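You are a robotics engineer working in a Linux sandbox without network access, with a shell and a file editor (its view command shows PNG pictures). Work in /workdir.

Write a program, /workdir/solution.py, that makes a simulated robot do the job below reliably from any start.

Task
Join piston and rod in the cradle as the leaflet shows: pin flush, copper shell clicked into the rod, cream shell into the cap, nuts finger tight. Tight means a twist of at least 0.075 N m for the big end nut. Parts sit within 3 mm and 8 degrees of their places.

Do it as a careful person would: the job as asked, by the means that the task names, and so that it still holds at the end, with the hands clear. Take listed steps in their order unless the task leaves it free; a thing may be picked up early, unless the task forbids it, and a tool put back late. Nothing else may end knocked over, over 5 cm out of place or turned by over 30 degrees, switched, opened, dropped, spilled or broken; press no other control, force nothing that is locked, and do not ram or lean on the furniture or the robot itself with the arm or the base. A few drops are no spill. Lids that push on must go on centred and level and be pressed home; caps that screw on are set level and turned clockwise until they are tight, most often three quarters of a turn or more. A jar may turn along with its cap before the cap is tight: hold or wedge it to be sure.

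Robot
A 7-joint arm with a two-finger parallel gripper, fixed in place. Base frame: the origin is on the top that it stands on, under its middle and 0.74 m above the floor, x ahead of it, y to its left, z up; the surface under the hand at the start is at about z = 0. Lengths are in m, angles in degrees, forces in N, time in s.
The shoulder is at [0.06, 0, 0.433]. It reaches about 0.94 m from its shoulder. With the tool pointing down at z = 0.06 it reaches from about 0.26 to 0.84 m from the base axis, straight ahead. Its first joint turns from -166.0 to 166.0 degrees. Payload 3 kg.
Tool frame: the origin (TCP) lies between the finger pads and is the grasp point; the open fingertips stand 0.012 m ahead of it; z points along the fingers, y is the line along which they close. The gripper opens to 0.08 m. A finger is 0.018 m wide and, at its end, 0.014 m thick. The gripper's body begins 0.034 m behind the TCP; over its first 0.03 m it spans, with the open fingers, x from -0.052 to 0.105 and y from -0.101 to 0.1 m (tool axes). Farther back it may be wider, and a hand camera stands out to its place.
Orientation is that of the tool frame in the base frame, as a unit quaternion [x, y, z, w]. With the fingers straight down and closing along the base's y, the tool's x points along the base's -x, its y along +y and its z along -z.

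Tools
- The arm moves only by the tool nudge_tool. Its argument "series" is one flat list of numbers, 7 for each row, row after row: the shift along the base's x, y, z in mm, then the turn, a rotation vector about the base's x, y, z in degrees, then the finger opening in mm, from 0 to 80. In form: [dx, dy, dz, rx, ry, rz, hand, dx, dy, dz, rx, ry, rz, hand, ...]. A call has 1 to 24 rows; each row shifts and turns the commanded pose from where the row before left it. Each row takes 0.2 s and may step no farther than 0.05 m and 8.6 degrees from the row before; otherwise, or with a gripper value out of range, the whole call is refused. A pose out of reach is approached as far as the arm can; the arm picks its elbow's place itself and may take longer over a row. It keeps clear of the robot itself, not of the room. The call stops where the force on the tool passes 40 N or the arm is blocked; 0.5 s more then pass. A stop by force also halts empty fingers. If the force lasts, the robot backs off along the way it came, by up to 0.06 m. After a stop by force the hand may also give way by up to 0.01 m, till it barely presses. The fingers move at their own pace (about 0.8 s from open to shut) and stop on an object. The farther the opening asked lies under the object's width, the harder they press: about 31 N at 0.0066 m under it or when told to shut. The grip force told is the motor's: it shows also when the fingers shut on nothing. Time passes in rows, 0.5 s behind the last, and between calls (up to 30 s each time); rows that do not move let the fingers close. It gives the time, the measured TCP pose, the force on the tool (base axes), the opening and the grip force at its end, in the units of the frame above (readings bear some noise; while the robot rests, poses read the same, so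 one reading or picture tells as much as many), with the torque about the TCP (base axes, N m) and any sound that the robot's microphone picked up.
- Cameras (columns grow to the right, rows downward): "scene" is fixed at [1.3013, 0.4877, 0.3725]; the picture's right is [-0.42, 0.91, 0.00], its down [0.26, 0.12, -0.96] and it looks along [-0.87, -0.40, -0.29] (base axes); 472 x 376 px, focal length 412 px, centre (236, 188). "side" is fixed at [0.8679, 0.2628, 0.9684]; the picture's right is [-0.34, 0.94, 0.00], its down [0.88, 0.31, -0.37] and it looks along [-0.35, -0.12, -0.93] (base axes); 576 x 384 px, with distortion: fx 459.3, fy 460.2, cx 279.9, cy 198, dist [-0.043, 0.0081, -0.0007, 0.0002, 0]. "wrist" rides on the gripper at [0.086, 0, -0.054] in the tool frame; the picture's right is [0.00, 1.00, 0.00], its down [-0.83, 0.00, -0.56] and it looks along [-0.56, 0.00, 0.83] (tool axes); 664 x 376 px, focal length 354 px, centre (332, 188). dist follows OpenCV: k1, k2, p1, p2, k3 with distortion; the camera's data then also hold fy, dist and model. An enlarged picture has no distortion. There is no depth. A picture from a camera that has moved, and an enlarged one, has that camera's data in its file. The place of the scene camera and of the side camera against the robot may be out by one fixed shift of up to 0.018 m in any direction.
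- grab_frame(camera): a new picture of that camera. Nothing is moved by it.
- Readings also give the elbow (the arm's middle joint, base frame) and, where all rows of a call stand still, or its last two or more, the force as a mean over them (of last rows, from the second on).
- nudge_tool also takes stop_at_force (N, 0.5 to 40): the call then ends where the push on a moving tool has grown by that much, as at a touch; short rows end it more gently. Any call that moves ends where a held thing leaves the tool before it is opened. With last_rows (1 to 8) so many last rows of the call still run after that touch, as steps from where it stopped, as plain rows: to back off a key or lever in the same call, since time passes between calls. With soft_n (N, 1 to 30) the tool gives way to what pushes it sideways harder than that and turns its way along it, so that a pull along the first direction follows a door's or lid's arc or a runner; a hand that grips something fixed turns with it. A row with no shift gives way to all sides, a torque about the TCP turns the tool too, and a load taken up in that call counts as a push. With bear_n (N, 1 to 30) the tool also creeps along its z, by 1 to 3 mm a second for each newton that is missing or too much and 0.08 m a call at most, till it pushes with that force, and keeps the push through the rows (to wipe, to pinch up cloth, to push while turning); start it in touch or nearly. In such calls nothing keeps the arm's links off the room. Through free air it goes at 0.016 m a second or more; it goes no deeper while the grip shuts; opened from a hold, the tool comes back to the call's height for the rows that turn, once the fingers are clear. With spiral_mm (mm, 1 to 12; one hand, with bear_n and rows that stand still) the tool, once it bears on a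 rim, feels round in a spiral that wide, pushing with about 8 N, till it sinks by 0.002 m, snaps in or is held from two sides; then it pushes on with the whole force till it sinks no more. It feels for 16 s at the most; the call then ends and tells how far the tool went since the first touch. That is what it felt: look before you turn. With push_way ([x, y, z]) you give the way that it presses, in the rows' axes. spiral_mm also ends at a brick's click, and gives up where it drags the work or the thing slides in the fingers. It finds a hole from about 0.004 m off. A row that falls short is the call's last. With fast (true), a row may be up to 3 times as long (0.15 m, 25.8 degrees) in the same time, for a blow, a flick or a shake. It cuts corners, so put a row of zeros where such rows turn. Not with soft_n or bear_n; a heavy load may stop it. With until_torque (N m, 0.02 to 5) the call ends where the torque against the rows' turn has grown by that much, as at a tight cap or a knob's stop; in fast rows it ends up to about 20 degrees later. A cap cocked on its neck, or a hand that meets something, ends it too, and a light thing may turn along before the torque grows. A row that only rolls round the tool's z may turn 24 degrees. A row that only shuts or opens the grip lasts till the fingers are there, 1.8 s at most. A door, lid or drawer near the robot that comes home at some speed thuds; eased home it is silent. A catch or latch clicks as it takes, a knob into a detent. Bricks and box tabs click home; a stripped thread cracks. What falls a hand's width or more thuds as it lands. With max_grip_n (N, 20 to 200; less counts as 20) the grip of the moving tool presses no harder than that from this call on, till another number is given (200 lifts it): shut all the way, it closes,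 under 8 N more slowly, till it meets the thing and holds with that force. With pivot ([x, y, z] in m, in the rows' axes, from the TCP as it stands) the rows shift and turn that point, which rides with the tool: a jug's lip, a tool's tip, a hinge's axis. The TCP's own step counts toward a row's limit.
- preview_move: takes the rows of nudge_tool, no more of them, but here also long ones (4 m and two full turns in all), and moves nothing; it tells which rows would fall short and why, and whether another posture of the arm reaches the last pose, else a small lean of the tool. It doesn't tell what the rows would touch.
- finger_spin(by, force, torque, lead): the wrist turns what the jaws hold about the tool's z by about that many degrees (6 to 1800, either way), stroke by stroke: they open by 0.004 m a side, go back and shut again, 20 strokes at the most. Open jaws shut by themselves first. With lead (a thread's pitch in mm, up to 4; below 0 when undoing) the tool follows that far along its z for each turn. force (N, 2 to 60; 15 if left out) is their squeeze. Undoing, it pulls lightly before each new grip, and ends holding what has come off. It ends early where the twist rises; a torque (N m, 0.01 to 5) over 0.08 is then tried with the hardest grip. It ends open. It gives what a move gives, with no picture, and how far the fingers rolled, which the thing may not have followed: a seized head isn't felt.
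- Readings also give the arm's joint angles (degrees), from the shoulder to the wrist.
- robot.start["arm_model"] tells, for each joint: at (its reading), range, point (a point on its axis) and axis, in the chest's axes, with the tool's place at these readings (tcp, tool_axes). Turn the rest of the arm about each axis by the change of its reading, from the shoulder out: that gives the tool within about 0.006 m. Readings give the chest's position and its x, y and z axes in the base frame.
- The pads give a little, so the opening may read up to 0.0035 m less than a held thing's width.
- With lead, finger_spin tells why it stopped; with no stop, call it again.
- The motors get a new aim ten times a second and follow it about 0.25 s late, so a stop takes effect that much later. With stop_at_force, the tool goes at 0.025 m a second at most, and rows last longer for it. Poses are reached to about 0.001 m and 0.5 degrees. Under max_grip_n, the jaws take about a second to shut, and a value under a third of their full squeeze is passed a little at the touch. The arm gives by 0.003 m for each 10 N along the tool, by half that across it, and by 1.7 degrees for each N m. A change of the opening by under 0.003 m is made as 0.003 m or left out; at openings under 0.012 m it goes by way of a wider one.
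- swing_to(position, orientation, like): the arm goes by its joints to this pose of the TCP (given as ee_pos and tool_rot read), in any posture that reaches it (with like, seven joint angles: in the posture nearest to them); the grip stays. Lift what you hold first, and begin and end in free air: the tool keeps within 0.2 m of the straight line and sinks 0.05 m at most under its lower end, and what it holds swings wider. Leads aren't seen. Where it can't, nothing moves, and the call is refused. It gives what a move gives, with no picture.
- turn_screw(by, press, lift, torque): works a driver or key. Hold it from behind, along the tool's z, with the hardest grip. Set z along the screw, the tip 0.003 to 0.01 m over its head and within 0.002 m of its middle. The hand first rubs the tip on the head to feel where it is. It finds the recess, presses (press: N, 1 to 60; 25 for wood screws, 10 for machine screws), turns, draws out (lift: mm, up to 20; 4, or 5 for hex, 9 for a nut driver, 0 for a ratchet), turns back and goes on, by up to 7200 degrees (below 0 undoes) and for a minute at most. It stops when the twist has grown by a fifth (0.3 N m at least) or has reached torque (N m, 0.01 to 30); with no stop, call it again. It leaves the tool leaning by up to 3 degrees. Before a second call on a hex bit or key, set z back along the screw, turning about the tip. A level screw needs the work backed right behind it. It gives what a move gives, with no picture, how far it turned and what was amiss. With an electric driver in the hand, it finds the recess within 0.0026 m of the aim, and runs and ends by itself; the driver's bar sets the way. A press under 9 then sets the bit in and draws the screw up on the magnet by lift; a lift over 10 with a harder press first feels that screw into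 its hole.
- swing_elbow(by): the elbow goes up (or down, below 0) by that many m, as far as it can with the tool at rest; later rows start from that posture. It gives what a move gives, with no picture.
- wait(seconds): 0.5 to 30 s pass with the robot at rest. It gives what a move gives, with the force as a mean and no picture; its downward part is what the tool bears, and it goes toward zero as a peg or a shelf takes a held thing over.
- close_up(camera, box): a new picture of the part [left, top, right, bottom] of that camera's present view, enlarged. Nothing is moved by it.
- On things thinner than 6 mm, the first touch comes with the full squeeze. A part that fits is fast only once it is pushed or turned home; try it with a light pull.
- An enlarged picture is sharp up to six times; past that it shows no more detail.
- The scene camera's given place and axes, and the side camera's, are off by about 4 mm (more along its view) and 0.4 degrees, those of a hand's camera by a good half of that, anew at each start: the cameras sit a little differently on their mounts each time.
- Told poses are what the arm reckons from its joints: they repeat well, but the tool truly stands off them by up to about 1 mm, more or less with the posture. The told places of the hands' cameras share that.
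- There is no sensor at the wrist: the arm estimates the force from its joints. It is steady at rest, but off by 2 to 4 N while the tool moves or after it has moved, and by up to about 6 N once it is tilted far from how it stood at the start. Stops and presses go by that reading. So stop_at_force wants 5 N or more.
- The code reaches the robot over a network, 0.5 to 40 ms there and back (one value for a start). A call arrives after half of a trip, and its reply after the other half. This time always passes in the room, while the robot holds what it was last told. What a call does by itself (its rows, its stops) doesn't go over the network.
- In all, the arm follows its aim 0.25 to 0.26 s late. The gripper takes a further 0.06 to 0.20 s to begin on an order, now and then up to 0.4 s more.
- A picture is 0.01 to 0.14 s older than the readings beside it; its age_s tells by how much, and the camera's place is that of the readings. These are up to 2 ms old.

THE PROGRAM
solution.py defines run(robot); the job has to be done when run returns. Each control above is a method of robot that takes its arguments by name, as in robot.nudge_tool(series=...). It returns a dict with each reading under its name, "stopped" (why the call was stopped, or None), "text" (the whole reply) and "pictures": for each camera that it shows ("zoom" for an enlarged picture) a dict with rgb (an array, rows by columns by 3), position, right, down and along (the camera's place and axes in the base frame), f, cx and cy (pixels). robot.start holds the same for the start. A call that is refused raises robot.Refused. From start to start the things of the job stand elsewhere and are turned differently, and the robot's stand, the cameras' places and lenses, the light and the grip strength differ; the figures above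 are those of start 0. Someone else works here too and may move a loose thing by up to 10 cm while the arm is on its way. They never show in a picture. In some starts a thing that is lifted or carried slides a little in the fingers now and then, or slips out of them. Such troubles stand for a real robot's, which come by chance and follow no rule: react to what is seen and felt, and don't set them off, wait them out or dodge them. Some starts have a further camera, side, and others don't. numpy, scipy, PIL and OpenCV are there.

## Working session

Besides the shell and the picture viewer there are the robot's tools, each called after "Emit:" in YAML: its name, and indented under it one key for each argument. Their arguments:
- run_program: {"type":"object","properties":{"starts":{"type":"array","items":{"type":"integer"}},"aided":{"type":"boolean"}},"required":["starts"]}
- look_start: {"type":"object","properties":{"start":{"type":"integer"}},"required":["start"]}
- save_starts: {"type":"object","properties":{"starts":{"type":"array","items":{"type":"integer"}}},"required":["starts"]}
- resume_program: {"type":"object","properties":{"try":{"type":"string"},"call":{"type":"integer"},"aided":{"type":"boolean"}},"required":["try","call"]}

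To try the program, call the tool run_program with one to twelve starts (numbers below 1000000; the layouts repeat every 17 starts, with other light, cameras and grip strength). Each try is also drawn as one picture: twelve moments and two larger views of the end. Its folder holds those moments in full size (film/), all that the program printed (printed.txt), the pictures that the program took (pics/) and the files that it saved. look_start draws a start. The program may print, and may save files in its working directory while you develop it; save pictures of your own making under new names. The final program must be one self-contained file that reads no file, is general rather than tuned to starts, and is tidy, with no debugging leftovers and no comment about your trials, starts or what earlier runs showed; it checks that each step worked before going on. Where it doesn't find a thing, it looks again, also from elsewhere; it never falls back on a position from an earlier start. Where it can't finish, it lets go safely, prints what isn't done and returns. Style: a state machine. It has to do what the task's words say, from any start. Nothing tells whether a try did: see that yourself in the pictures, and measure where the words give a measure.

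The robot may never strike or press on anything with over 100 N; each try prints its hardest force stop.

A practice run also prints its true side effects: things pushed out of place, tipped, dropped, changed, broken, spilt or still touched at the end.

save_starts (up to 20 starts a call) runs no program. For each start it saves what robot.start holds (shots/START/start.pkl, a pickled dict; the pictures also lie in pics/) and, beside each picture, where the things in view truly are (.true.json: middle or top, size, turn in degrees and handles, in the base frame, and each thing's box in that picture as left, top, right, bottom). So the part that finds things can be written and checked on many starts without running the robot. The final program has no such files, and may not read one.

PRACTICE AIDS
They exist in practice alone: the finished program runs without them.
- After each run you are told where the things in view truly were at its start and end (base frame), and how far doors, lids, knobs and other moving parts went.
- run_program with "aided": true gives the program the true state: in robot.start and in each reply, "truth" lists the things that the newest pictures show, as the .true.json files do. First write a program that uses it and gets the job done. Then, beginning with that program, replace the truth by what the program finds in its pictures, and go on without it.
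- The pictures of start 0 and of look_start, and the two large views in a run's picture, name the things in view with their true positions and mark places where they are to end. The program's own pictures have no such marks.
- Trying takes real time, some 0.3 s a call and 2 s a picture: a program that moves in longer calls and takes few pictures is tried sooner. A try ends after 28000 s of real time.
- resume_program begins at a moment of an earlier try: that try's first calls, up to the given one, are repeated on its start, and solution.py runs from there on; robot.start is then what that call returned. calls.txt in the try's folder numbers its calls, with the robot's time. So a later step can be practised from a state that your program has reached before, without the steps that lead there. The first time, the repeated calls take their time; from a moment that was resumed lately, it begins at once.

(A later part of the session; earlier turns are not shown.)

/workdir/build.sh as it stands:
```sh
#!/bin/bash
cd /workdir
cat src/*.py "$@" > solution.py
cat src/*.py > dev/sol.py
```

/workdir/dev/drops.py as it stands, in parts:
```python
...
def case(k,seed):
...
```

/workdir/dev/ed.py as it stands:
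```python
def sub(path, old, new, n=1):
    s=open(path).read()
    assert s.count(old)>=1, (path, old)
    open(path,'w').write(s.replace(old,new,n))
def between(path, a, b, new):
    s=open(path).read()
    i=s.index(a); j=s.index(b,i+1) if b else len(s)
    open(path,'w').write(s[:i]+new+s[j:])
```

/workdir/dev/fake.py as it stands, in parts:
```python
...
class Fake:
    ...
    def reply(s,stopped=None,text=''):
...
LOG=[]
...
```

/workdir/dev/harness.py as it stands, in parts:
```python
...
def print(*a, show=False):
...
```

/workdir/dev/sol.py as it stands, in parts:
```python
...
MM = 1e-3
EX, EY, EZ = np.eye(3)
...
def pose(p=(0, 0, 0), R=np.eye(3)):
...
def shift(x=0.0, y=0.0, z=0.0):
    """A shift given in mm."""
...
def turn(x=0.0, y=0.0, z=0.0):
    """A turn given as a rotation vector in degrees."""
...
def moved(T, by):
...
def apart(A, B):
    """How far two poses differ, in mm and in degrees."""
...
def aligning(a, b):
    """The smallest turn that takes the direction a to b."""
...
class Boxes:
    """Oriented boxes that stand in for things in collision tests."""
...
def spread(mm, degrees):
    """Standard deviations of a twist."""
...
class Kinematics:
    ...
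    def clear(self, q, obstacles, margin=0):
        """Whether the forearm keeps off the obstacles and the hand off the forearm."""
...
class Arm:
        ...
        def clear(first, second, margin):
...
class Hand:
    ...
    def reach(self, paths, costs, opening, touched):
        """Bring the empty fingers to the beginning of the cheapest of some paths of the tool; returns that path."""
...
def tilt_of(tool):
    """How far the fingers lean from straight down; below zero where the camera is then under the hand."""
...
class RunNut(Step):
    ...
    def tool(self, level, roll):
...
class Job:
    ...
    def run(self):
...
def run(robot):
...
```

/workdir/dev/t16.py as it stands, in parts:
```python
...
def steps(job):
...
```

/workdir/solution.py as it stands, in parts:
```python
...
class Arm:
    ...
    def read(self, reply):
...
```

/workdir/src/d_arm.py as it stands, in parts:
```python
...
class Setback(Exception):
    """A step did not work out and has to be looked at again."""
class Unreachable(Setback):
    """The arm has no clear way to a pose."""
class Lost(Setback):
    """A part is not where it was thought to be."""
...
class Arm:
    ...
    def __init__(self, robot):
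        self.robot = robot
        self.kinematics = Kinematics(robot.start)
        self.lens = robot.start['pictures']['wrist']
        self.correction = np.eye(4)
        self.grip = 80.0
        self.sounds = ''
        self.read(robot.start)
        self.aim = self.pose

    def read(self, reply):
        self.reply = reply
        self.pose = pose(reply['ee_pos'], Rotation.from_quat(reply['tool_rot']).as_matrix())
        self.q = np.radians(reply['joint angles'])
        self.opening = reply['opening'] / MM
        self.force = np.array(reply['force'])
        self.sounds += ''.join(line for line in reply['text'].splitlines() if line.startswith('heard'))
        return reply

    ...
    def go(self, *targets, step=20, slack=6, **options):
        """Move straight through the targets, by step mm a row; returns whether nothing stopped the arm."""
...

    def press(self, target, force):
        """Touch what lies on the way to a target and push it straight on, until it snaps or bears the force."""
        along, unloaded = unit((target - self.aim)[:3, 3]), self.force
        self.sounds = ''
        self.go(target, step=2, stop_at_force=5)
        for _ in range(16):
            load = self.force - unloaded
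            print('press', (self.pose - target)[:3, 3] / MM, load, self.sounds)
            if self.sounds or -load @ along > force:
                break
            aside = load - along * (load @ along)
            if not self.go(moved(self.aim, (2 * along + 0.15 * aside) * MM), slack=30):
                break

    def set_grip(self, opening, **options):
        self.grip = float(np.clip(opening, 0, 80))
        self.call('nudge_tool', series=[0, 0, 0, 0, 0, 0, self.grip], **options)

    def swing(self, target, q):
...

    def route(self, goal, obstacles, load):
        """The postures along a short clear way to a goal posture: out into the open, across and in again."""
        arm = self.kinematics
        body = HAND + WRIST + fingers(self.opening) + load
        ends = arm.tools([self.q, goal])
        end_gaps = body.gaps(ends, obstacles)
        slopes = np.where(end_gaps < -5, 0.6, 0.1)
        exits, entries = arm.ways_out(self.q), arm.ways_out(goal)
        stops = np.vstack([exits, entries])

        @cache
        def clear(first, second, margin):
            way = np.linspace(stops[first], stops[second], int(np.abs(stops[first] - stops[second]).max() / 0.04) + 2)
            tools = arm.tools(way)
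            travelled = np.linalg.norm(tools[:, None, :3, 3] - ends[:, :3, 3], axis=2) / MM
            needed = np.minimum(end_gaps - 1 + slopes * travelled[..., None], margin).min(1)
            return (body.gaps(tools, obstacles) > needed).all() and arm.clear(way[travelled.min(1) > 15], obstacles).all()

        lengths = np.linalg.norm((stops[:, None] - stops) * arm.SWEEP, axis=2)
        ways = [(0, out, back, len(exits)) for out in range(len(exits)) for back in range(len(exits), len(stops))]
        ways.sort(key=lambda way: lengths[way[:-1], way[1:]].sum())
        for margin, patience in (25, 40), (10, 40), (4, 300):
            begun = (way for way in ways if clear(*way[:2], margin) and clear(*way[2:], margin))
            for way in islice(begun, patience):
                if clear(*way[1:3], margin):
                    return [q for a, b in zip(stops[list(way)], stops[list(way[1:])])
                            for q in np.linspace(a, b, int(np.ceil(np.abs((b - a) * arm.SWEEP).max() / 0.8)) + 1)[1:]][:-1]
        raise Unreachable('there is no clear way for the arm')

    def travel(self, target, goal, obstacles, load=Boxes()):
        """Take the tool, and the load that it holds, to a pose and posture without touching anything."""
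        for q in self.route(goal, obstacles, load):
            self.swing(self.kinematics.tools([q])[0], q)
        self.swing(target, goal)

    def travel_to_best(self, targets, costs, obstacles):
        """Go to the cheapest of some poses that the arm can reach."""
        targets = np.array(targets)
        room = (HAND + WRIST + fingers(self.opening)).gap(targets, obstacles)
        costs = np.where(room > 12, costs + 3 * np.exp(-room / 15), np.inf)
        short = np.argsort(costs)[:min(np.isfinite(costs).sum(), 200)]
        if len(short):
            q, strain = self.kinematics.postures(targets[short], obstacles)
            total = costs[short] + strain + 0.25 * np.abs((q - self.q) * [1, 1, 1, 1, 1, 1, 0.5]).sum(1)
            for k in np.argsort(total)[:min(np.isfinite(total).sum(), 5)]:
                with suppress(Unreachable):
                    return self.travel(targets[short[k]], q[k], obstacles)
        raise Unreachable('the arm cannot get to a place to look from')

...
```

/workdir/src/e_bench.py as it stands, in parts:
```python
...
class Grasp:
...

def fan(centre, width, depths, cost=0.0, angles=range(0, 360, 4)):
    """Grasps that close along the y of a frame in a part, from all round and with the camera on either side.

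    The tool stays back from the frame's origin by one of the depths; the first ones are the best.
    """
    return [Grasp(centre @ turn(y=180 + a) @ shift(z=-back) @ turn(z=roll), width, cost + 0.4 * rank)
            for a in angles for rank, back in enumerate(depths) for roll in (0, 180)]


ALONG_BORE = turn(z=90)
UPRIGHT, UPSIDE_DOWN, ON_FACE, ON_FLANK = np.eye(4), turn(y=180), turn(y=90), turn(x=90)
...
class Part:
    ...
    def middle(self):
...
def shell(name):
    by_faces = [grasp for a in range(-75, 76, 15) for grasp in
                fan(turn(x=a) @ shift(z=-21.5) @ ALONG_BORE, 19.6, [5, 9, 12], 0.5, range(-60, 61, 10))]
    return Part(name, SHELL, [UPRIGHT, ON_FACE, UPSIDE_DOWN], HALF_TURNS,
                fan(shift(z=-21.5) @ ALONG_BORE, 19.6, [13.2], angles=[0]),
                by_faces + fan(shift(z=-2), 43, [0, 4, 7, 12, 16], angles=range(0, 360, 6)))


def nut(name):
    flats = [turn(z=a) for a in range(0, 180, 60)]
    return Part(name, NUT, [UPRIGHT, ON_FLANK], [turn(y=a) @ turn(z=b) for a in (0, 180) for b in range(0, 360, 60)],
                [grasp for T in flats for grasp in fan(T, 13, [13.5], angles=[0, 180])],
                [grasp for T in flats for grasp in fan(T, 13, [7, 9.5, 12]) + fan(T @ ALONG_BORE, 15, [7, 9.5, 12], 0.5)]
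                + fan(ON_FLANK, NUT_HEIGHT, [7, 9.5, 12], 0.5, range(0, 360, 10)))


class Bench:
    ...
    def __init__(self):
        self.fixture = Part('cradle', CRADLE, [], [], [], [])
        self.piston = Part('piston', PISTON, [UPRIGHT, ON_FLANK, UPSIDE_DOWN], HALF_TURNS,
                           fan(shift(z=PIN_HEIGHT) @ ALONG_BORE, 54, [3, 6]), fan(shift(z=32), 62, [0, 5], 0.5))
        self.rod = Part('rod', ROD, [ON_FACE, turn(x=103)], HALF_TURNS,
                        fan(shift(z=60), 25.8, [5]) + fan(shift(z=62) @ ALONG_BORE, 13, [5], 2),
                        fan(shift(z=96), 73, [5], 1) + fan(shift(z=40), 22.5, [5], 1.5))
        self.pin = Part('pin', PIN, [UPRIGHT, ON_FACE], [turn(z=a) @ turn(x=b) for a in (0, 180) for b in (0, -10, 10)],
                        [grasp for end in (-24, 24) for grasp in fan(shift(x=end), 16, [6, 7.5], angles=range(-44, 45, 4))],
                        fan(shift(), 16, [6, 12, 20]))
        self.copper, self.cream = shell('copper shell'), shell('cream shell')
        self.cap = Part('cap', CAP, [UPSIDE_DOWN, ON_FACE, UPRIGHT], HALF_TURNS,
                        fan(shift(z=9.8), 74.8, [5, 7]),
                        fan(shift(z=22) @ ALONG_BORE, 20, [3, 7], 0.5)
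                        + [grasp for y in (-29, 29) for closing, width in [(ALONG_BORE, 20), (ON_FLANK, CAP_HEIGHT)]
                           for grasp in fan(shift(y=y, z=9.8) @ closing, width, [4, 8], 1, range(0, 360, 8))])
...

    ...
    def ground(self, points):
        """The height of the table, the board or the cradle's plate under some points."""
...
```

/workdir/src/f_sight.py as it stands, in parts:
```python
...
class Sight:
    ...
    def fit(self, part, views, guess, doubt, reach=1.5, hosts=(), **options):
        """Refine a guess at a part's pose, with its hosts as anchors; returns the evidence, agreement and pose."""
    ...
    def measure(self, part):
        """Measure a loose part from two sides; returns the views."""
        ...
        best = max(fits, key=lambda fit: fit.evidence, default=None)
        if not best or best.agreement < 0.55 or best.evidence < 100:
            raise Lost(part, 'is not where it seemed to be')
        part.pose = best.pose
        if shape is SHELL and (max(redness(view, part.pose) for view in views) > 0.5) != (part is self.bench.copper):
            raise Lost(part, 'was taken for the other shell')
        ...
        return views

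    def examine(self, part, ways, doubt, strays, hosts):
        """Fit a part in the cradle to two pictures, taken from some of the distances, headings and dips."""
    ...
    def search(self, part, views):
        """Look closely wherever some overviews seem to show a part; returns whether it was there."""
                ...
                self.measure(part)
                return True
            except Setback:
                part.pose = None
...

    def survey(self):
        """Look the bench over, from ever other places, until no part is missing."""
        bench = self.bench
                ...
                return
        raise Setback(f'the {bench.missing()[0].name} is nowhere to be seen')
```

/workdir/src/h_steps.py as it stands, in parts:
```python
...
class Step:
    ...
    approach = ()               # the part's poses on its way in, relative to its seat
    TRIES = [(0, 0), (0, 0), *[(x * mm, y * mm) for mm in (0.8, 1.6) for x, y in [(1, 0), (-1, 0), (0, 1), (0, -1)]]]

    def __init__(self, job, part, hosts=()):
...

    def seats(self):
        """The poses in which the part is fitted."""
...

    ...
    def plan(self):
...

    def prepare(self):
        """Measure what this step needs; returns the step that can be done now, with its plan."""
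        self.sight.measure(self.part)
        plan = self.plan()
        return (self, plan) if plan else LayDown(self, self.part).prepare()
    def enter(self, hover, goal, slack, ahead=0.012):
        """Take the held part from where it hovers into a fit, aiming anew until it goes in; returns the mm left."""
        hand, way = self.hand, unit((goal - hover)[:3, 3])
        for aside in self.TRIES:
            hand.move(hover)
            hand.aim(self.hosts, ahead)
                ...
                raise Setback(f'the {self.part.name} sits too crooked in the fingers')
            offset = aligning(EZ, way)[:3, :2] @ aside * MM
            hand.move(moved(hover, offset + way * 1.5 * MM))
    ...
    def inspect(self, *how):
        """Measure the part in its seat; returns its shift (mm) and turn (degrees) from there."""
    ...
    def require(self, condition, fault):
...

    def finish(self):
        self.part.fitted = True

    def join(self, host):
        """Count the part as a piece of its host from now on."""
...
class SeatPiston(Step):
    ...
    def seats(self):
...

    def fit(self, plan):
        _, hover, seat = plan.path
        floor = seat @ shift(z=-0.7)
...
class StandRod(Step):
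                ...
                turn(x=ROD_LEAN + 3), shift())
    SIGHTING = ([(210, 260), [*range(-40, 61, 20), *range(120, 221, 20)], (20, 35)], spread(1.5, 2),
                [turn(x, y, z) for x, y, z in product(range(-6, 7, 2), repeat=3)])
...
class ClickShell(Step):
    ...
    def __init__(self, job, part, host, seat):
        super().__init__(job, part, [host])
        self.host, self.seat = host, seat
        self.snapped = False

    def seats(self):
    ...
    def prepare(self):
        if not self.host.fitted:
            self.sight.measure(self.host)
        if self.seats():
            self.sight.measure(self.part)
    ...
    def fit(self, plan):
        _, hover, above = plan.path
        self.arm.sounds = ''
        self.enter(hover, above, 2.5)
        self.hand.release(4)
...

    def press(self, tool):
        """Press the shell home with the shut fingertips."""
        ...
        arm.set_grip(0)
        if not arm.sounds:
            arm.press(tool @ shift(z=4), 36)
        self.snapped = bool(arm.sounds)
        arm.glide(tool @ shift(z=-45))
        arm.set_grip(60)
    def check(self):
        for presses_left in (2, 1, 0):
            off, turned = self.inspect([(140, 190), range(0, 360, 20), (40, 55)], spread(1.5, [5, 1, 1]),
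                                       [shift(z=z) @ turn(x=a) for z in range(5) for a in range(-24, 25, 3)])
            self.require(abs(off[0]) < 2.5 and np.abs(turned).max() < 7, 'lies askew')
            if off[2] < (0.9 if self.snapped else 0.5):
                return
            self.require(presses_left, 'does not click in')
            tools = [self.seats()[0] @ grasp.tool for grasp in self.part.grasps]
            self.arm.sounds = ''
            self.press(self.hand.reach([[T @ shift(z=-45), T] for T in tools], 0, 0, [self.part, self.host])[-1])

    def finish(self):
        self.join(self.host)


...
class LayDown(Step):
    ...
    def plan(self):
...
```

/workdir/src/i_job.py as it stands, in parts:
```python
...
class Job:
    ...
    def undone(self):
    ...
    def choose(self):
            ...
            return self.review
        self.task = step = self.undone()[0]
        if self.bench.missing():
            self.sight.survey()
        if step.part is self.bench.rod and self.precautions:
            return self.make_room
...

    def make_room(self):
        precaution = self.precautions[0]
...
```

```bash
cd /workdir && cat > /tmp/e.py <<'E'
import sys; sys.path.insert(0,'dev')
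from ed import *
A,B,F,H,J='src/d_arm.py','src/e_bench.py','src/f_sight.py','src/h_steps.py','src/i_job.py'
between(A,'    def press(self','    def set_grip','''    def press(self, target, force):
        """Touch what lies on the way to a target and push it straight down, until it snaps or bears the force."""
        unloaded = self.force
        self.go(target, step=2, stop_at_force=5)
        for _ in range(16):
            load = self.force - unloaded
            print('press', (self.pose - target)[:3, 3] / MM, load, self.snapped)
            if self.snapped or load[2] > force:
                break
            if not self.go(moved(self.aim, np.r_[0.15 * load[:2], -2] * MM), slack=30):
                break

''')
sub(A,"        self.sounds = ''\n        self.read","        self.snapped = False    # whether a snap has been heard\n        self.read")
sub(A,"        self.sounds += ''.join(line for line in reply['text'].splitlines() if line.startswith('heard'))\n",
      "        self.snapped |= any(line.startswith('heard') and 'snap' in line for line in reply['text'].splitlines())\n")
sub(A,"    def route(self, goal, obstacles, load):\n        \"\"\"The postures along a short clear way to a goal posture: out into the open, across and in again.\"\"\"",
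      "    def route(self, goal, obstacles, load, rise):\n        \"\"\"The postures along a short clear way to a goal posture: out, across at least rise m higher, and in again.\"\"\"")
sub(A,"        ways = [(0, out, back, len(exits)) for out in range(len(exits)) for back in range(len(exits), len(stops))]\n",
"""        heights = arm.tools(stops)[:, 2, 3]
        ways = [(0, out, back, len(exits)) for out in range(len(exits)) for back in range(len(exits), len(stops))
                if min(heights[[out, back]] - ends[:, 2, 3]) > rise]
""")
between(A,'    def travel(self','    def travel_to_best','''    def travel(self, target, goal, obstacles, load=Boxes()):
        """Take the tool and its load to a pose and posture without touching anything, if need be by a higher way."""
        for rise in (-1, 0.09, 0.2):
            with suppress(Unreachable):
                for q in self.route(goal, obstacles, load, rise):
                    self.swing(self.kinematics.tools([q])[0], q)
                return self.swing(target, goal)
        raise Unreachable('the arm finds no way to its goal')

''')
between(B,'def fan(','ALONG_BORE =','''def fan(centre, width, depths, cost=0.0, angles=range(0, 360, 4), patch=(9, 9)):
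    """Grasps that close along the y of a frame in a part, from all round and with the camera on either side.

    The tool stays back from the frame's origin by one of the depths; the first ones are the best.
    The pads have to reach well over a patch of the part, which extends so many mm along x and z.
    """
    return [Grasp(centre @ turn(y=180 + a) @ shift(z=-back) @ turn(z=roll), width, cost + 0.4 * rank)
            for a in angles for rank, back in enumerate(depths) for roll in (0, 180)
            if back < 9 + np.abs(turn(y=a)[2, [0, 2]]) @ patch]


''')
sub(B,"fan(shift(z=-2), 43, [0, 4, 7, 12, 16], angles=range(0, 360, 6)))","fan(shift(z=-2), 43, [0, 4, 7, 12, 16], angles=range(0, 360, 6), patch=(9.8, 1)))")
sub(B,"""                [grasp for T in flats for grasp in fan(T, 13, [7, 9.5, 12]) + fan(T @ ALONG_BORE, 15, [7, 9.5, 12], 0.5)]
""","""                [grasp for T in flats for grasp in fan(T, 13, [7, 9.5, 12], patch=(3.7, 5.7))
                 + fan(T @ ALONG_BORE, 15, [7, 9.5, 12], 0.5, patch=(0, 5.7))]
""")
sub(B,"fan(shift(), 16, [6, 12, 20]))","[grasp for x in (0, -22, 22) for grasp in fan(shift(x=x), 16, [6, 7.5], abs(x) / 22)])")
sub(F,"""        if not best or best.agreement < 0.55 or best.evidence < 100:
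            raise Lost(part, 'is not where it seemed to be')
        part.pose = best.pose
""","""        part.pose = best.pose if best and best.agreement > 0.55 and best.evidence > 120 else None
        if part.pose is None or part.middle[2] < self.bench.ground(part.middle) + 3 * MM:
            raise Lost(part, 'is not where it seemed to be')
""")
sub(F,'''"""Look the bench over, from ever other places, until no part is missing."""''','''"""Look the bench over, from ever other places; returns whether all missing parts were found."""''')
sub(F,"""                return
        raise Setback(f'the {bench.missing()[0].name} is nowhere to be seen')""","""                return True
        return False""")
# steps
sub(H,"""    TRIES = [(0, 0), (0, 0), *[(x * mm, y * mm) for mm in (0.8, 1.6) for x, y in [(1, 0), (-1, 0), (0, 1), (0, -1)]]]
""","""    retries = [(x * mm, y * mm) for mm in (0.8, 1.6) for x, y in [(1, 0), (-1, 0), (0, 1), (0, -1)]]    # mm aside
""")
sub(H,'''    def prepare(self):
        """Measure what this step needs; returns the step that can be done now, with its plan."""
        self.sight.measure(self.part)
''','''    def measure_hosts(self):
        """Measure anew what the part goes onto: the cap lies loose, and the rod has play in its fork."""
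        bench = self.bench
        if bench.cap in self.hosts:
            self.sight.measure(bench.cap)
        if bench.rod in self.hosts:
            seen = self.sight.examine(bench.rod, *StandRod.SIGHTING, [bench.fixture])
            print('rod moved', apart(seen.pose, bench.rod.pose), seen.agreement)
            if seen.agreement > 0.45:
                bench.rod.pose = seen.pose

    def prepare(self):
        """Measure what this step needs; returns the step that can be done now, with its plan."""
        self.measure_hosts()
        self.sight.measure(self.part)
''')
sub(H,"""        for aside in self.TRIES:
""","""        across = np.delete(goal[:3, :3], np.abs(way @ goal[:3, :3]).argmax(), 1)
        for aside in [(0, 0), (0, 0), *self.retries]:
""")
sub(H,"offset = aligning(EZ, way)[:3, :2] @ aside * MM","offset = across @ aside * MM")
sub(H,"""    SIGHTING = (""","""    retries = [(x, 0) for x in (1.4, -1.4, 2.8, -2.8, 4.2, -4.2)]
    SIGHTING = (""")
sub(H,"""        self.host, self.seat = host, seat
        self.snapped = False
""","""        self.host, self.seat = host, seat
""")
sub(H,"""        if not self.host.fitted:
            self.sight.measure(self.host)
        if self.seats():""","""        self.arm.snapped = False
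        self.measure_hosts()
        if self.seats():""")
sub(H,"        self.arm.sounds = ''\n        self.enter(hover, above, 2.5)","        self.enter(hover, above, 2.5)")
sub(H,"""        if not arm.sounds:
            arm.press(tool @ shift(z=4), 36)
        self.snapped = bool(arm.sounds)
""","""        if not arm.snapped:
            arm.press(tool @ shift(z=4), 36)
""")
between(H,"""        for presses_left in (2, 1, 0):
            off, turned""","    def finish(self):\n        self.join(self.host)","""        for presses_left in (2, 1, 0):
            self.measure_hosts()
            if not self.seats():
                raise Lost(self.part, f'is no longer in the {self.host.name}')
            off, turned = self.inspect([(140, 190), range(0, 360, 20), (40, 55)], spread(1.5, [5, 1, 1]),
                                       [shift(z=z) @ turn(x=a) for z in range(5) for a in range(-24, 25, 3)])
            self.require(abs(off[0]) < 2.5 and np.abs(turned).max() < 7, 'lies askew')
            if abs(off[2]) < (2 if self.arm.snapped else 0 if presses_left else 0.5):
                return
            self.require(presses_left, 'does not click in')
            tools = [self.seats()[0] @ grasp.tool for grasp in self.part.grasps]
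            self.press(self.hand.reach([[T @ shift(z=-45), T] for T in tools], 0, 0, [self.part, self.host])[-1])

""")
between(H,'''    def prepare(self):
        """Measure the rod anew as well''',"    def fit(self, plan):\n        self.enter(plan.path[1]","")
sub(J,"""        self.task = step = self.undone()[0]
        if self.bench.missing():
            self.sight.survey()
""","""        self.task = step = self.undone()[0]
        if self.bench.missing():
            return self.search
""")
sub(J,"    def make_room(self):",'''    def search(self):
        """Find the missing parts; one that shows nowhere on the bench may have dropped into its seat."""
        if self.sight.survey():
            return self.choose
        step, missing = self.task, self.bench.missing()
        print(f'Setback: the {missing[0].name} is nowhere to be seen.')
        self.rounds['vain searches'] += 1
        if self.rounds['vain searches'] > 2:
            return self.leave
        if missing == [step.part] and step.seats():
            step.part.pose = step.seats()[0]
            return self.check
        return self.search

    def make_room(self):''')
E
python3 /tmp/e.py && ./build.sh && grep -n "sounds" src/*.py dev/fake.py dev/harness.py; grep -h -o "heard: [a-z, ]*" runs/02[5-9]*/log.txt | sort | uniq -c; cd dev && timeout 550 python3 fake.py 1 8 | cut -c1-400
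```

```text
    118 heard: snap
      7 heard: thud
      1 heard: thud, thud, thud
1 OK 63s swings 216 | Sea:pis c2.8 | Sta:rod c3.8 | Ins:pin c4.2 | Lay:cop c4.3 | Cli:cop c2.2 | Lay:cre c4.7 | Cli:cre c0.4 | Lay:cap c8.9 6s | Fit:cap c1.6 | Lay:fir c4.8 | Run:fir c1.9 | Lay:sec c3.2 | Run:sec c1.9
8 OK 67s swings 212 | Sea:pis c3.2 | Cle:cop c8.5 skew 8s | Cle:sec c5.9 skew 8s | Sta:rod c3.7 | Ins:pin c3.6 | Cli:cop c3.1 | Lay:cap c5.1 | Cli:cre c1.0 | Lay:cap c7.2 6s | Fit:cap c1.9 | Lay:fir c3.6 | Run:fir c2.0 | Run:sec c5.0
```

```bash
cd /workdir && python3 - <<'E'
import sys; sys.path.insert(0,'dev')
from ed import *
sub('src/h_steps.py',"if abs(off[2]) < (2 if self.arm.snapped else 0 if presses_left else 0.5):","if (self.arm.snapped and abs(off[2]) < 2) or (not presses_left and abs(off[2]) < 0.5):")
E
./build.sh; cd dev; (OMP_NUM_THREADS=1 timeout 560 python3 drops.py 2,3 14 0 | cut -c1-250 > /tmp/d1.txt) & (OMP_NUM_THREADS=1 timeout 560 python3 drops.py 7,5 14 0 | cut -c1-250 > /tmp/d2.txt); wait; cat /tmp/d1.txt /tmp/d2.txt
```

```text
step 2 failed 0 of 14
3:4 L0 drop copper shell [178. -36.] up[-0.  0. -1.] FAIL Lay:cop c4.7 | Lay:cop c4.5
3:9 L6 drop copper shell [113. -37.] up[-0.  0. -1.] FAIL   !! Setback: the copper shell cannot be got at.
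3:10 L1 drop copper shell [ 101. -138.] up[-0.  0. -1.] FAIL Lay:cop c9.8 | Lay:cop c6.8
3:11 L7 drop copper shell [155.  21.] up[-0.  0. -1.] FAIL Lay:cop c4.6 | Lay:cop c4.4
3:13 L16 drop copper shell [  18. -123.] up[-1.  0.  0.] FAIL Lay:cop c8.3 | Lay:cop c9.1 | Lay:cop c8.6
step 3 failed 5 of 14
7:10 L14 drop second nut [-52.  18.] up[0. 1. 0.] FAIL   !! Setback: the second nut cannot be got at.
step 7 failed 1 of 14
step 5 failed 0 of 14
```

```bash
cd /workdir/dev && cat > t41.py <<'E'
from drops import *
import sys
for seed in map(int,sys.argv[1].split(',')):
    LOG.clear(); job,text=case(3,seed); job.steps=job.steps[:4]; job.review=job.leave=lambda:None; job.PATIENCE=4
    if len(sys.argv)>2:
        p=job.bench.copper; p.other_grasps=[g for g in p.other_grasps if g.width<40]+fan(shift(z=-2), 43, [0, 4, 7, 12, 16], angles=range(0, 360, 6))
    def stop(s):
        p=s.plan; part=s.task.part
        print(type(s.task).__name__, 'w',p.grasp.width,'tool in part z',p.grasp.tool[:3,2].round(2),'at',(p.grasp.tool[:3,3]*1000).round(1),'tilt',round(tilt_of(p.tools[0])),round(tilt_of(p.tools[1])),'up',part.pose[2,:3].round(1),'->',None if p.outcome is None else p.outcome[2,:3].round(1))
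    job.stop=stop; print(text); job.run(); print(LOG)
E
python3 t41.py 4,11; python3 t41.py 4,11 old
```

```text
3:4 L0 drop copper shell [178. -36.] up[-0.  0. -1.]
LayDown w 43 tool in part z [-0.31  0.    0.95] at [  3.7   0.  -13.4] tilt 18 18 up [-0.  0. -1.] -> [ 0.  0. -1.]
LayDown w 43 tool in part z [-0.21  0.    0.98] at [  2.5   0.  -13.7] tilt 12 12 up [ 0.  0. -1.] -> [ 0.  0. -1.]
LayDown w 43 tool in part z [-0.21  0.    0.98] at [  2.5   0.  -13.7] tilt 12 12 up [ 0.  0. -1.] -> [ 0.  0. -1.]
LayDown w 43 tool in part z [-0.21  0.    0.98] at [  2.5   0.  -13.7] tilt 12 12 up [ 0.  0. -1.] -> [ 0.  0. -1.]
['Lay:cop c4.7', 'Lay:cop c4.5', 'Lay:cop c4.5', 'Lay:cop c4.5']
3:11 L7 drop copper shell [155.  21.] up[-0.  0. -1.]
LayDown w 43 tool in part z [0.31 0.   0.95] at [ -3.7   0.  -13.4] tilt 18 18 up [-0.  0. -1.] -> [ 0.  0. -1.]
LayDown w 43 tool in part z [0.21 0.   0.98] at [ -2.5   0.  -13.7] tilt 12 12 up [ 0.  0. -1.] -> [ 0.  0. -1.]
LayDown w 43 tool in part z [0.21 0.   0.98] at [ -2.5   0.  -13.7] tilt 12 12 up [ 0.  0. -1.] -> [ 0.  0. -1.]
LayDown w 43 tool in part z [0.21 0.   0.98] at [ -2.5   0.  -13.7] tilt 12 12 up [ 0.  0. -1.] -> [ 0.  0. -1.]
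['Lay:cop c4.6', 'Lay:cop c4.4', 'Lay:cop c4.4', 'Lay:cop c4.4']
3:4 L0 drop copper shell [178. -36.] up[-0.  0. -1.]
LayDown w 43 tool in part z [-0.41  0.    0.91] at [  6.5   0.  -16.6] tilt -24 51 up [-0.  0. -1.] -> [1. 0. 0.]
LayDown w 43 tool in part z [-0.67  0.   -0.74] at [10.7  0.   9.9] tilt 48 -37 up [1. 0. 0.] -> [0. 0. 1.]
ClickShell w 19.6 tool in part z [ 0.  0. -1.] at [-0.  -0.  -8.3] tilt 0 7 up [0. 0. 1.] -> None
['Lay:cop c9.8', 'Lay:cop c6.8', 'Cli:cop c2.2']
3:11 L7 drop copper shell [155.  21.] up[-0.  0. -1.]
LayDown w 43 tool in part z [0.41 0.   0.91] at [ -6.5   0.  -16.6] tilt -24 51 up [-0.  0. -1.] -> [-1.  0.  0.]
LayDown w 43 tool in part z [ 0.91  0.   -0.41] at [-11.    0.    2.9] tilt -24 56 up [-1.  0.  0.] -> [0. 0. 1.]
ClickShell w 19.6 tool in part z [ 0.  0. -1.] at [-0.  -0.  -8.3] tilt 0 7 up [0. 0. 1.] -> None
['Lay:cop c9.0', 'Lay:cop c8.2', 'Cli:cop c2.1']
```

```bash
cd /workdir && python3 - <<'E'
import sys; sys.path.insert(0,'dev')
from ed import *
B='src/e_bench.py'
between(B,'def fan(','ALONG_BORE =','''def fan(centre, width, depths, cost=0.0, angles=range(0, 360, 4)):
    """Grasps that close along the y of a frame in a part, from all round and with the camera on either side.

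    The tool stays back from the frame's origin by one of the depths; the first ones are the best.
    """
    return [Grasp(centre @ turn(y=180 + a) @ shift(z=-back) @ turn(z=roll), width, cost + 0.4 * rank)
            for a in angles for rank, back in enumerate(depths) for roll in (0, 180)]


''')
sub(B,", patch=(9.8, 1)))","))")
sub(B,"""fan(T, 13, [7, 9.5, 12], patch=(3.7, 5.7))
                 + fan(T @ ALONG_BORE, 15, [7, 9.5, 12], 0.5, patch=(0, 5.7))]
""","""fan(T, 13, [7, 9.5, 12]) + fan(T @ ALONG_BORE, 15, [7, 9.5], 0.5)
                 + fan(T @ ALONG_BORE, 15, [12], 1.3, [*range(-60, 61, 4), *range(120, 241, 4)])]
""")
E
./build.sh dev/harness.py; python3 -c "import ast;ast.parse(open('solution.py').read())"
```

```text
(no output)
```

Emit:
run_program:
  starts: [416,408,412,414,415,418,421,424]

```text
start 416: the program ran to its end; ended at 1344 s after 685 calls; force stops 0; side effects: none; picture: runs/030_start416/film.png
truly, at the start (base frame, m): slipper piston middle [0.262, 0.134, 0.036], turned 45.0 degrees; forged rod middle [0.344, 0.068, 0.022], turned -51.0 degrees; bright piston pin middle [0.569, 0.449, 0.02], turned -44.0 degrees; big end cap middle [0.54, 0.143, 0.021], turned 66.0 degrees; copper rod shell middle [0.76, 0.427, 0.011], turned 96.0 degrees; cream cap shell middle [0.59, 0.301, 0.023], turned 152.0 degrees; big end nut middle [0.501, 0.343, 0.019], turned -121.0 degrees; big end nut middle [0.36, 0.369, 0.019], turned 117.0 degrees; piston cradle middle [0.414, 0.279, 0.089], turned 45.0 degrees; piston job board middle [0.428, 0.265, 0.012], turned 45.0 degrees; piston leaflet middle [0.18, 0.498, 0.133], turned 50.0 degrees
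truly, at the end (base frame, m): slipper piston middle [0.414, 0.279, 0.069], turned 45.0 degrees; forged rod middle [0.409, 0.285, 0.132], turned -136.0 degrees; bright piston pin middle [0.414, 0.279, 0.071], turned 135.0 degrees; big end cap middle [0.403, 0.291, 0.19], turned -135.0 degrees; copper rod shell middle [0.406, 0.288, 0.164], turned 46.0 degrees; cream cap shell middle [0.403, 0.29, 0.186], turned -136.0 degrees; big end nut middle [0.382, 0.312, 0.197], turned -177.0 degrees; big end nut middle [0.423, 0.27, 0.205], turned 0.0 degrees; piston cradle middle [0.414, 0.279, 0.089], turned 45.0 degrees; piston job board middle [0.428, 0.265, 0.012], turned 45.0 degrees; piston leaflet middle [0.18, 0.498, 0.133], turned 50.0 degrees
Setback: the second nut cannot be got at.
Piston and rod are joined.

start 408: the program ran to its end; ended at 1555 s after 941 calls; force stops 0; side effects: none; picture: runs/030_start408/film.png
truly, at the start (base frame, m): slipper piston middle [0.349, 0.077, 0.036], turned -10.0 degrees; forged rod middle [0.379, -0.038, 0.022], turned -53.0 degrees; bright piston pin middle [0.605, 0.343, 0.02], turned -41.0 degrees; big end cap middle [0.53, 0.027, 0.027], turned 96.0 degrees; copper rod shell middle [0.49, 0.364, 0.023], turned -9.0 degrees; cream cap shell middle [0.545, 0.276, 0.023], turned -100.0 degrees; big end nut middle [0.648, 0.087, 0.007], turned -86.0 degrees; big end nut middle [0.757, 0.367, 0.007], turned -45.0 degrees; piston cradle middle [0.449, 0.173, 0.089], turned 45.0 degrees; piston job board middle [0.463, 0.159, 0.012], turned 45.0 degrees
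truly, at the end (base frame, m): slipper piston middle [0.449, 0.173, 0.069], turned 45.0 degrees; forged rod middle [0.444, 0.178, 0.132], turned -136.0 degrees; bright piston pin middle [0.449, 0.172, 0.071], turned -45.0 degrees; big end cap middle [0.438, 0.184, 0.19], turned -136.0 degrees; copper rod shell middle [0.441, 0.181, 0.164], turned 44.0 degrees; cream cap shell middle [0.439, 0.184, 0.186], turned -136.0 degrees; big end nut middle [0.458, 0.164, 0.205], turned -123.0 degrees; big end nut middle [0.417, 0.206, 0.197], turned 61.0 degrees; piston cradle middle [0.449, 0.173, 0.089], turned 45.0 degrees; piston job board middle [0.463, 0.159, 0.012], turned 45.0 degrees; piston leaflet middle [0.296, 0.468, 0.133], turned 43.0 degrees
Setback: the rod has slipped out of the fingers.
Setback: the rod has slipped out of the fingers.
Setback: the pin has slipped out of the fingers.
Setback: the pin is not where it seemed to be.
Setback: the copper shell has slipped out of the fingers.
Setback: the first nut has slipped out of the fingers.
Piston and rod are joined.

start 412: the program ran to its end; ended at 1200 s after 593 calls; force stops 0; side effects: none; picture: runs/030_start412/film.png
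truly, at the start (base frame, m): slipper piston middle [0.262, 0.134, 0.036], turned 45.0 degrees; forged rod middle [0.344, 0.068, 0.022], turned -52.0 degrees; bright piston pin middle [0.569, 0.449, 0.02], turned -42.0 degrees; big end cap middle [0.445, 0.419, 0.027], turned -160.0 degrees; copper rod shell middle [0.591, 0.276, 0.023], turned -63.0 degrees; cream cap shell middle [0.465, 0.108, 0.023], turned 58.0 degrees; big end nut middle [0.57, 0.155, 0.007], turned 156.0 degrees; big end nut middle [0.515, 0.418, 0.019], turned -18.0 degrees; piston leaflet middle [0.227, 0.453, 0.133], turned 46.0 degrees; piston cradle middle [0.414, 0.279, 0.089], turned 45.0 degrees; piston job board middle [0.428, 0.265, 0.012], turned 45.0 degrees
truly, at the end (base frame, m): slipper piston middle [0.414, 0.279, 0.069], turned 44.0 degrees; forged rod middle [0.408, 0.284, 0.132], turned -136.0 degrees; bright piston pin middle [0.414, 0.279, 0.071], turned 134.0 degrees; big end cap middle [0.402, 0.29, 0.19], turned -137.0 degrees; copper rod shell middle [0.405, 0.287, 0.164], turned 44.0 degrees; cream cap shell middle [0.403, 0.29, 0.186], turned 44.0 degrees; big end nut middle [0.422, 0.27, 0.205], turned 118.0 degrees; big end nut middle [0.382, 0.312, 0.198], turned -58.0 degrees; piston cradle middle [0.414, 0.279, 0.089], turned 45.0 degrees; piston job board middle [0.428, 0.265, 0.012], turned 45.0 degrees; piston leaflet middle [0.227, 0.453, 0.133], turned 46.0 degrees
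Setback: the first nut does not come tight.
Piston and rod are joined.

start 414: the program ran to its end; ended at 1195 s after 577 calls; force stops 0; side effects: none; picture: runs/030_start414/film.png
truly, at the start (base frame, m): slipper piston middle [0.562, 0.227, 0.036], turned -59.0 degrees; forged rod middle [0.344, 0.068, 0.022], turned -57.0 degrees; bright piston pin middle [0.569, 0.449, 0.02], turned -43.0 degrees; big end cap middle [0.285, 0.197, 0.027], turned -54.0 degrees; copper rod shell middle [0.688, 0.283, 0.011], turned 37.0 degrees; cream cap shell middle [0.731, 0.339, 0.011], turned 138.0 degrees; big end nut middle [0.545, 0.379, 0.019], turned 32.0 degrees; big end nut middle [0.495, 0.419, 0.019], turned 106.0 degrees; piston cradle middle [0.414, 0.279, 0.089], turned 45.0 degrees; piston leaflet middle [0.183, 0.431, 0.133], turned 42.0 degrees; piston job board middle [0.428, 0.265, 0.012], turned 45.0 degrees
truly, at the end (base frame, m): slipper piston middle [0.414, 0.279, 0.069], turned -136.0 degrees; forged rod middle [0.408, 0.284, 0.132], turned -136.0 degrees; bright piston pin middle [0.414, 0.278, 0.071], turned 134.0 degrees; big end cap middle [0.403, 0.29, 0.19], turned 43.0 degrees; copper rod shell middle [0.405, 0.287, 0.164], turned 45.0 degrees; cream cap shell middle [0.403, 0.29, 0.186], turned 42.0 degrees; big end nut middle [0.422, 0.269, 0.205], turned -62.0 degrees; big end nut middle [0.382, 0.312, 0.198], turned 59.0 degrees; piston cradle middle [0.414, 0.279, 0.089], turned 45.0 degrees; piston job board middle [0.428, 0.265, 0.012], turned 45.0 degrees; piston leaflet middle [0.183, 0.431, 0.133], turned 42.0 degrees
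Setback: the first nut does not come tight.
Piston and rod are joined.

start 415: the program ran to its end; ended at 1407 s after 778 calls; force stops 0; side effects: none; picture: runs/030_start415/film.png
truly, at the start (base frame, m): slipper piston middle [0.273, 0.211, 0.036], turned -168.0 degrees; forged rod middle [0.344, 0.068, 0.022], turned -52.0 degrees; bright piston pin middle [0.569, 0.449, 0.02], turned -41.0 degrees; big end cap middle [0.496, 0.183, 0.027], turned 169.0 degrees; copper rod shell middle [0.506, 0.374, 0.023], turned 141.0 degrees; cream cap shell middle [0.443, 0.435, 0.023], turned 18.0 degrees; big end nut middle [0.755, 0.339, 0.007], turned 176.0 degrees; big end nut middle [0.523, 0.1, 0.007], turned 127.0 degrees; piston job board middle [0.428, 0.265, 0.012], turned 45.0 degrees; piston cradle middle [0.414, 0.279, 0.089], turned 45.0 degrees
truly, at the end (base frame, m): slipper piston middle [0.414, 0.279, 0.069], turned -135.0 degrees; forged rod middle [0.409, 0.285, 0.132], turned -136.0 degrees; bright piston pin middle [0.414, 0.279, 0.071], turned 135.0 degrees; big end cap middle [0.403, 0.291, 0.19], turned -135.0 degrees; copper rod shell middle [0.406, 0.288, 0.164], turned -136.0 degrees; cream cap shell middle [0.403, 0.29, 0.186], turned -136.0 degrees; big end nut middle [0.382, 0.312, 0.197], turned 123.0 degrees; big end nut middle [0.423, 0.27, 0.205], turned 120.0 degrees; piston cradle middle [0.414, 0.279, 0.089], turned 45.0 degrees; piston job board middle [0.428, 0.265, 0.012], turned 45.0 degrees; piston leaflet middle [0.241, 0.549, 0.133], turned 52.0 degrees
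Setback: the cream shell has slipped out of the fingers.
Setback: the cream shell is nowhere to be seen.
Piston and rod are joined.

start 418: the program ran to its end; ended at 1116 s after 563 calls; force stops 0; side effects: none; picture: runs/030_start418/film.png
truly, at the start (base frame, m): slipper piston middle [0.12, 0.276, 0.036], turned 45.0 degrees; forged rod middle [0.203, 0.21, 0.022], turned -53.0 degrees; bright piston pin middle [0.428, 0.59, 0.02], turned -42.0 degrees; big end cap middle [0.339, 0.564, 0.027], turned 133.0 degrees; copper rod shell middle [0.606, 0.479, 0.011], turned 68.0 degrees; cream cap shell middle [0.42, 0.489, 0.023], turned -61.0 degrees; big end nut middle [0.444, 0.45, 0.019], turned 72.0 degrees; big end nut middle [0.393, 0.337, 0.019], turned 157.0 degrees; piston job board middle [0.286, 0.407, 0.012], turned 45.0 degrees; piston cradle middle [0.272, 0.421, 0.089], turned 45.0 degrees
truly, at the end (base frame, m): slipper piston middle [0.273, 0.42, 0.069], turned 44.0 degrees; forged rod middle [0.267, 0.426, 0.132], turned -136.0 degrees; bright piston pin middle [0.272, 0.42, 0.071], turned 134.0 degrees; big end cap middle [0.261, 0.431, 0.19], turned -136.0 degrees; copper rod shell middle [0.264, 0.429, 0.164], turned 44.0 degrees; cream cap shell middle [0.262, 0.431, 0.186], turned 43.0 degrees; big end nut middle [0.24, 0.453, 0.197], turned 62.0 degrees; big end nut middle [0.281, 0.411, 0.205], turned 59.0 degrees; piston cradle middle [0.272, 0.421, 0.089], turned 45.0 degrees; piston job board middle [0.286, 0.407, 0.012], turned 45.0 degrees; piston leaflet middle [0.016, 0.598, 0.133], turned 33.0 degrees
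Piston and rod are joined.

start 421: the program ran to its end; ended at 1329 s after 703 calls; force stops 0; side effects: none; picture: runs/030_start421/film.png
truly, at the start (base frame, m): slipper piston middle [0.34, 0.23, 0.036], turned 90.0 degrees; forged rod middle [0.445, 0.241, 0.022], turned -12.0 degrees; bright piston pin middle [0.335, 0.67, 0.02], turned 3.0 degrees; big end cap middle [0.508, 0.571, 0.027], turned 15.0 degrees; copper rod shell middle [0.36, 0.33, 0.023], turned -92.0 degrees; cream cap shell middle [0.391, 0.575, 0.023], turned -4.0 degrees; big end nut middle [0.466, 0.361, 0.019], turned -14.0 degrees; big end nut middle [0.534, 0.47, 0.007], turned 176.0 degrees
truly, at the end (base frame, m): slipper piston middle [0.346, 0.44, 0.069], turned 90.0 degrees; forged rod middle [0.338, 0.44, 0.132], turned 90.0 degrees; bright piston pin middle [0.346, 0.441, 0.071], turned 180.0 degrees; big end cap middle [0.33, 0.44, 0.19], turned 90.0 degrees; copper rod shell middle [0.334, 0.44, 0.164], turned 90.0 degrees; cream cap shell middle [0.33, 0.44, 0.186], turned 90.0 degrees; big end nut middle [0.358, 0.44, 0.205], turned -76.0 degrees; big end nut middle [0.3, 0.44, 0.197], turned 169.0 degrees; piston cradle middle [0.345, 0.44, 0.089], turned 90.0 degrees; piston job board middle [0.365, 0.44, 0.012], turned 90.0 degrees; piston leaflet middle [0.087, 0.458, 0.133], turned 89.0 degrees
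Setback: the piston is not where it seemed to be.
Piston and rod are joined.

start 424: the program ran to its end; ended at 1291 s after 736 calls; force stops 0; side effects: none; picture: runs/030_start424/film.png
truly, at the start (base frame, m): slipper piston middle [0.201, 0.211, 0.036], turned 67.0 degrees; forged rod middle [0.273, 0.068, 0.022], turned -57.0 degrees; bright piston pin middle [0.498, 0.449, 0.02], turned -42.0 degrees; big end cap middle [0.511, 0.243, 0.027], turned 36.0 degrees; copper rod shell middle [0.477, 0.209, 0.023], turned 13.0 degrees; cream cap shell middle [0.512, 0.331, 0.023], turned 85.0 degrees; big end nut middle [0.58, 0.545, 0.007], turned 18.0 degrees; big end nut middle [0.321, 0.407, 0.019], turned -71.0 degrees
truly, at the end (base frame, m): slipper piston middle [0.343, 0.279, 0.069], turned 44.0 degrees; forged rod middle [0.338, 0.284, 0.132], turned -136.0 degrees; bright piston pin middle [0.343, 0.279, 0.071], turned -46.0 degrees; big end cap middle [0.332, 0.29, 0.19], turned -136.0 degrees; copper rod shell middle [0.335, 0.287, 0.164], turned 43.0 degrees; cream cap shell middle [0.332, 0.29, 0.186], turned -137.0 degrees; big end nut middle [0.351, 0.269, 0.205], turned -1.0 degrees; big end nut middle [0.311, 0.312, 0.198], turned -179.0 degrees; piston cradle middle [0.343, 0.279, 0.089], turned 45.0 degrees; piston job board middle [0.357, 0.265, 0.012], turned 45.0 degrees; piston leaflet middle [0.156, 0.555, 0.133], turned 51.0 degrees
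Setback: the cap has slipped out of the fingers.
Setback: the cap has slipped out of the fingers.
Piston and rod are joined.
```

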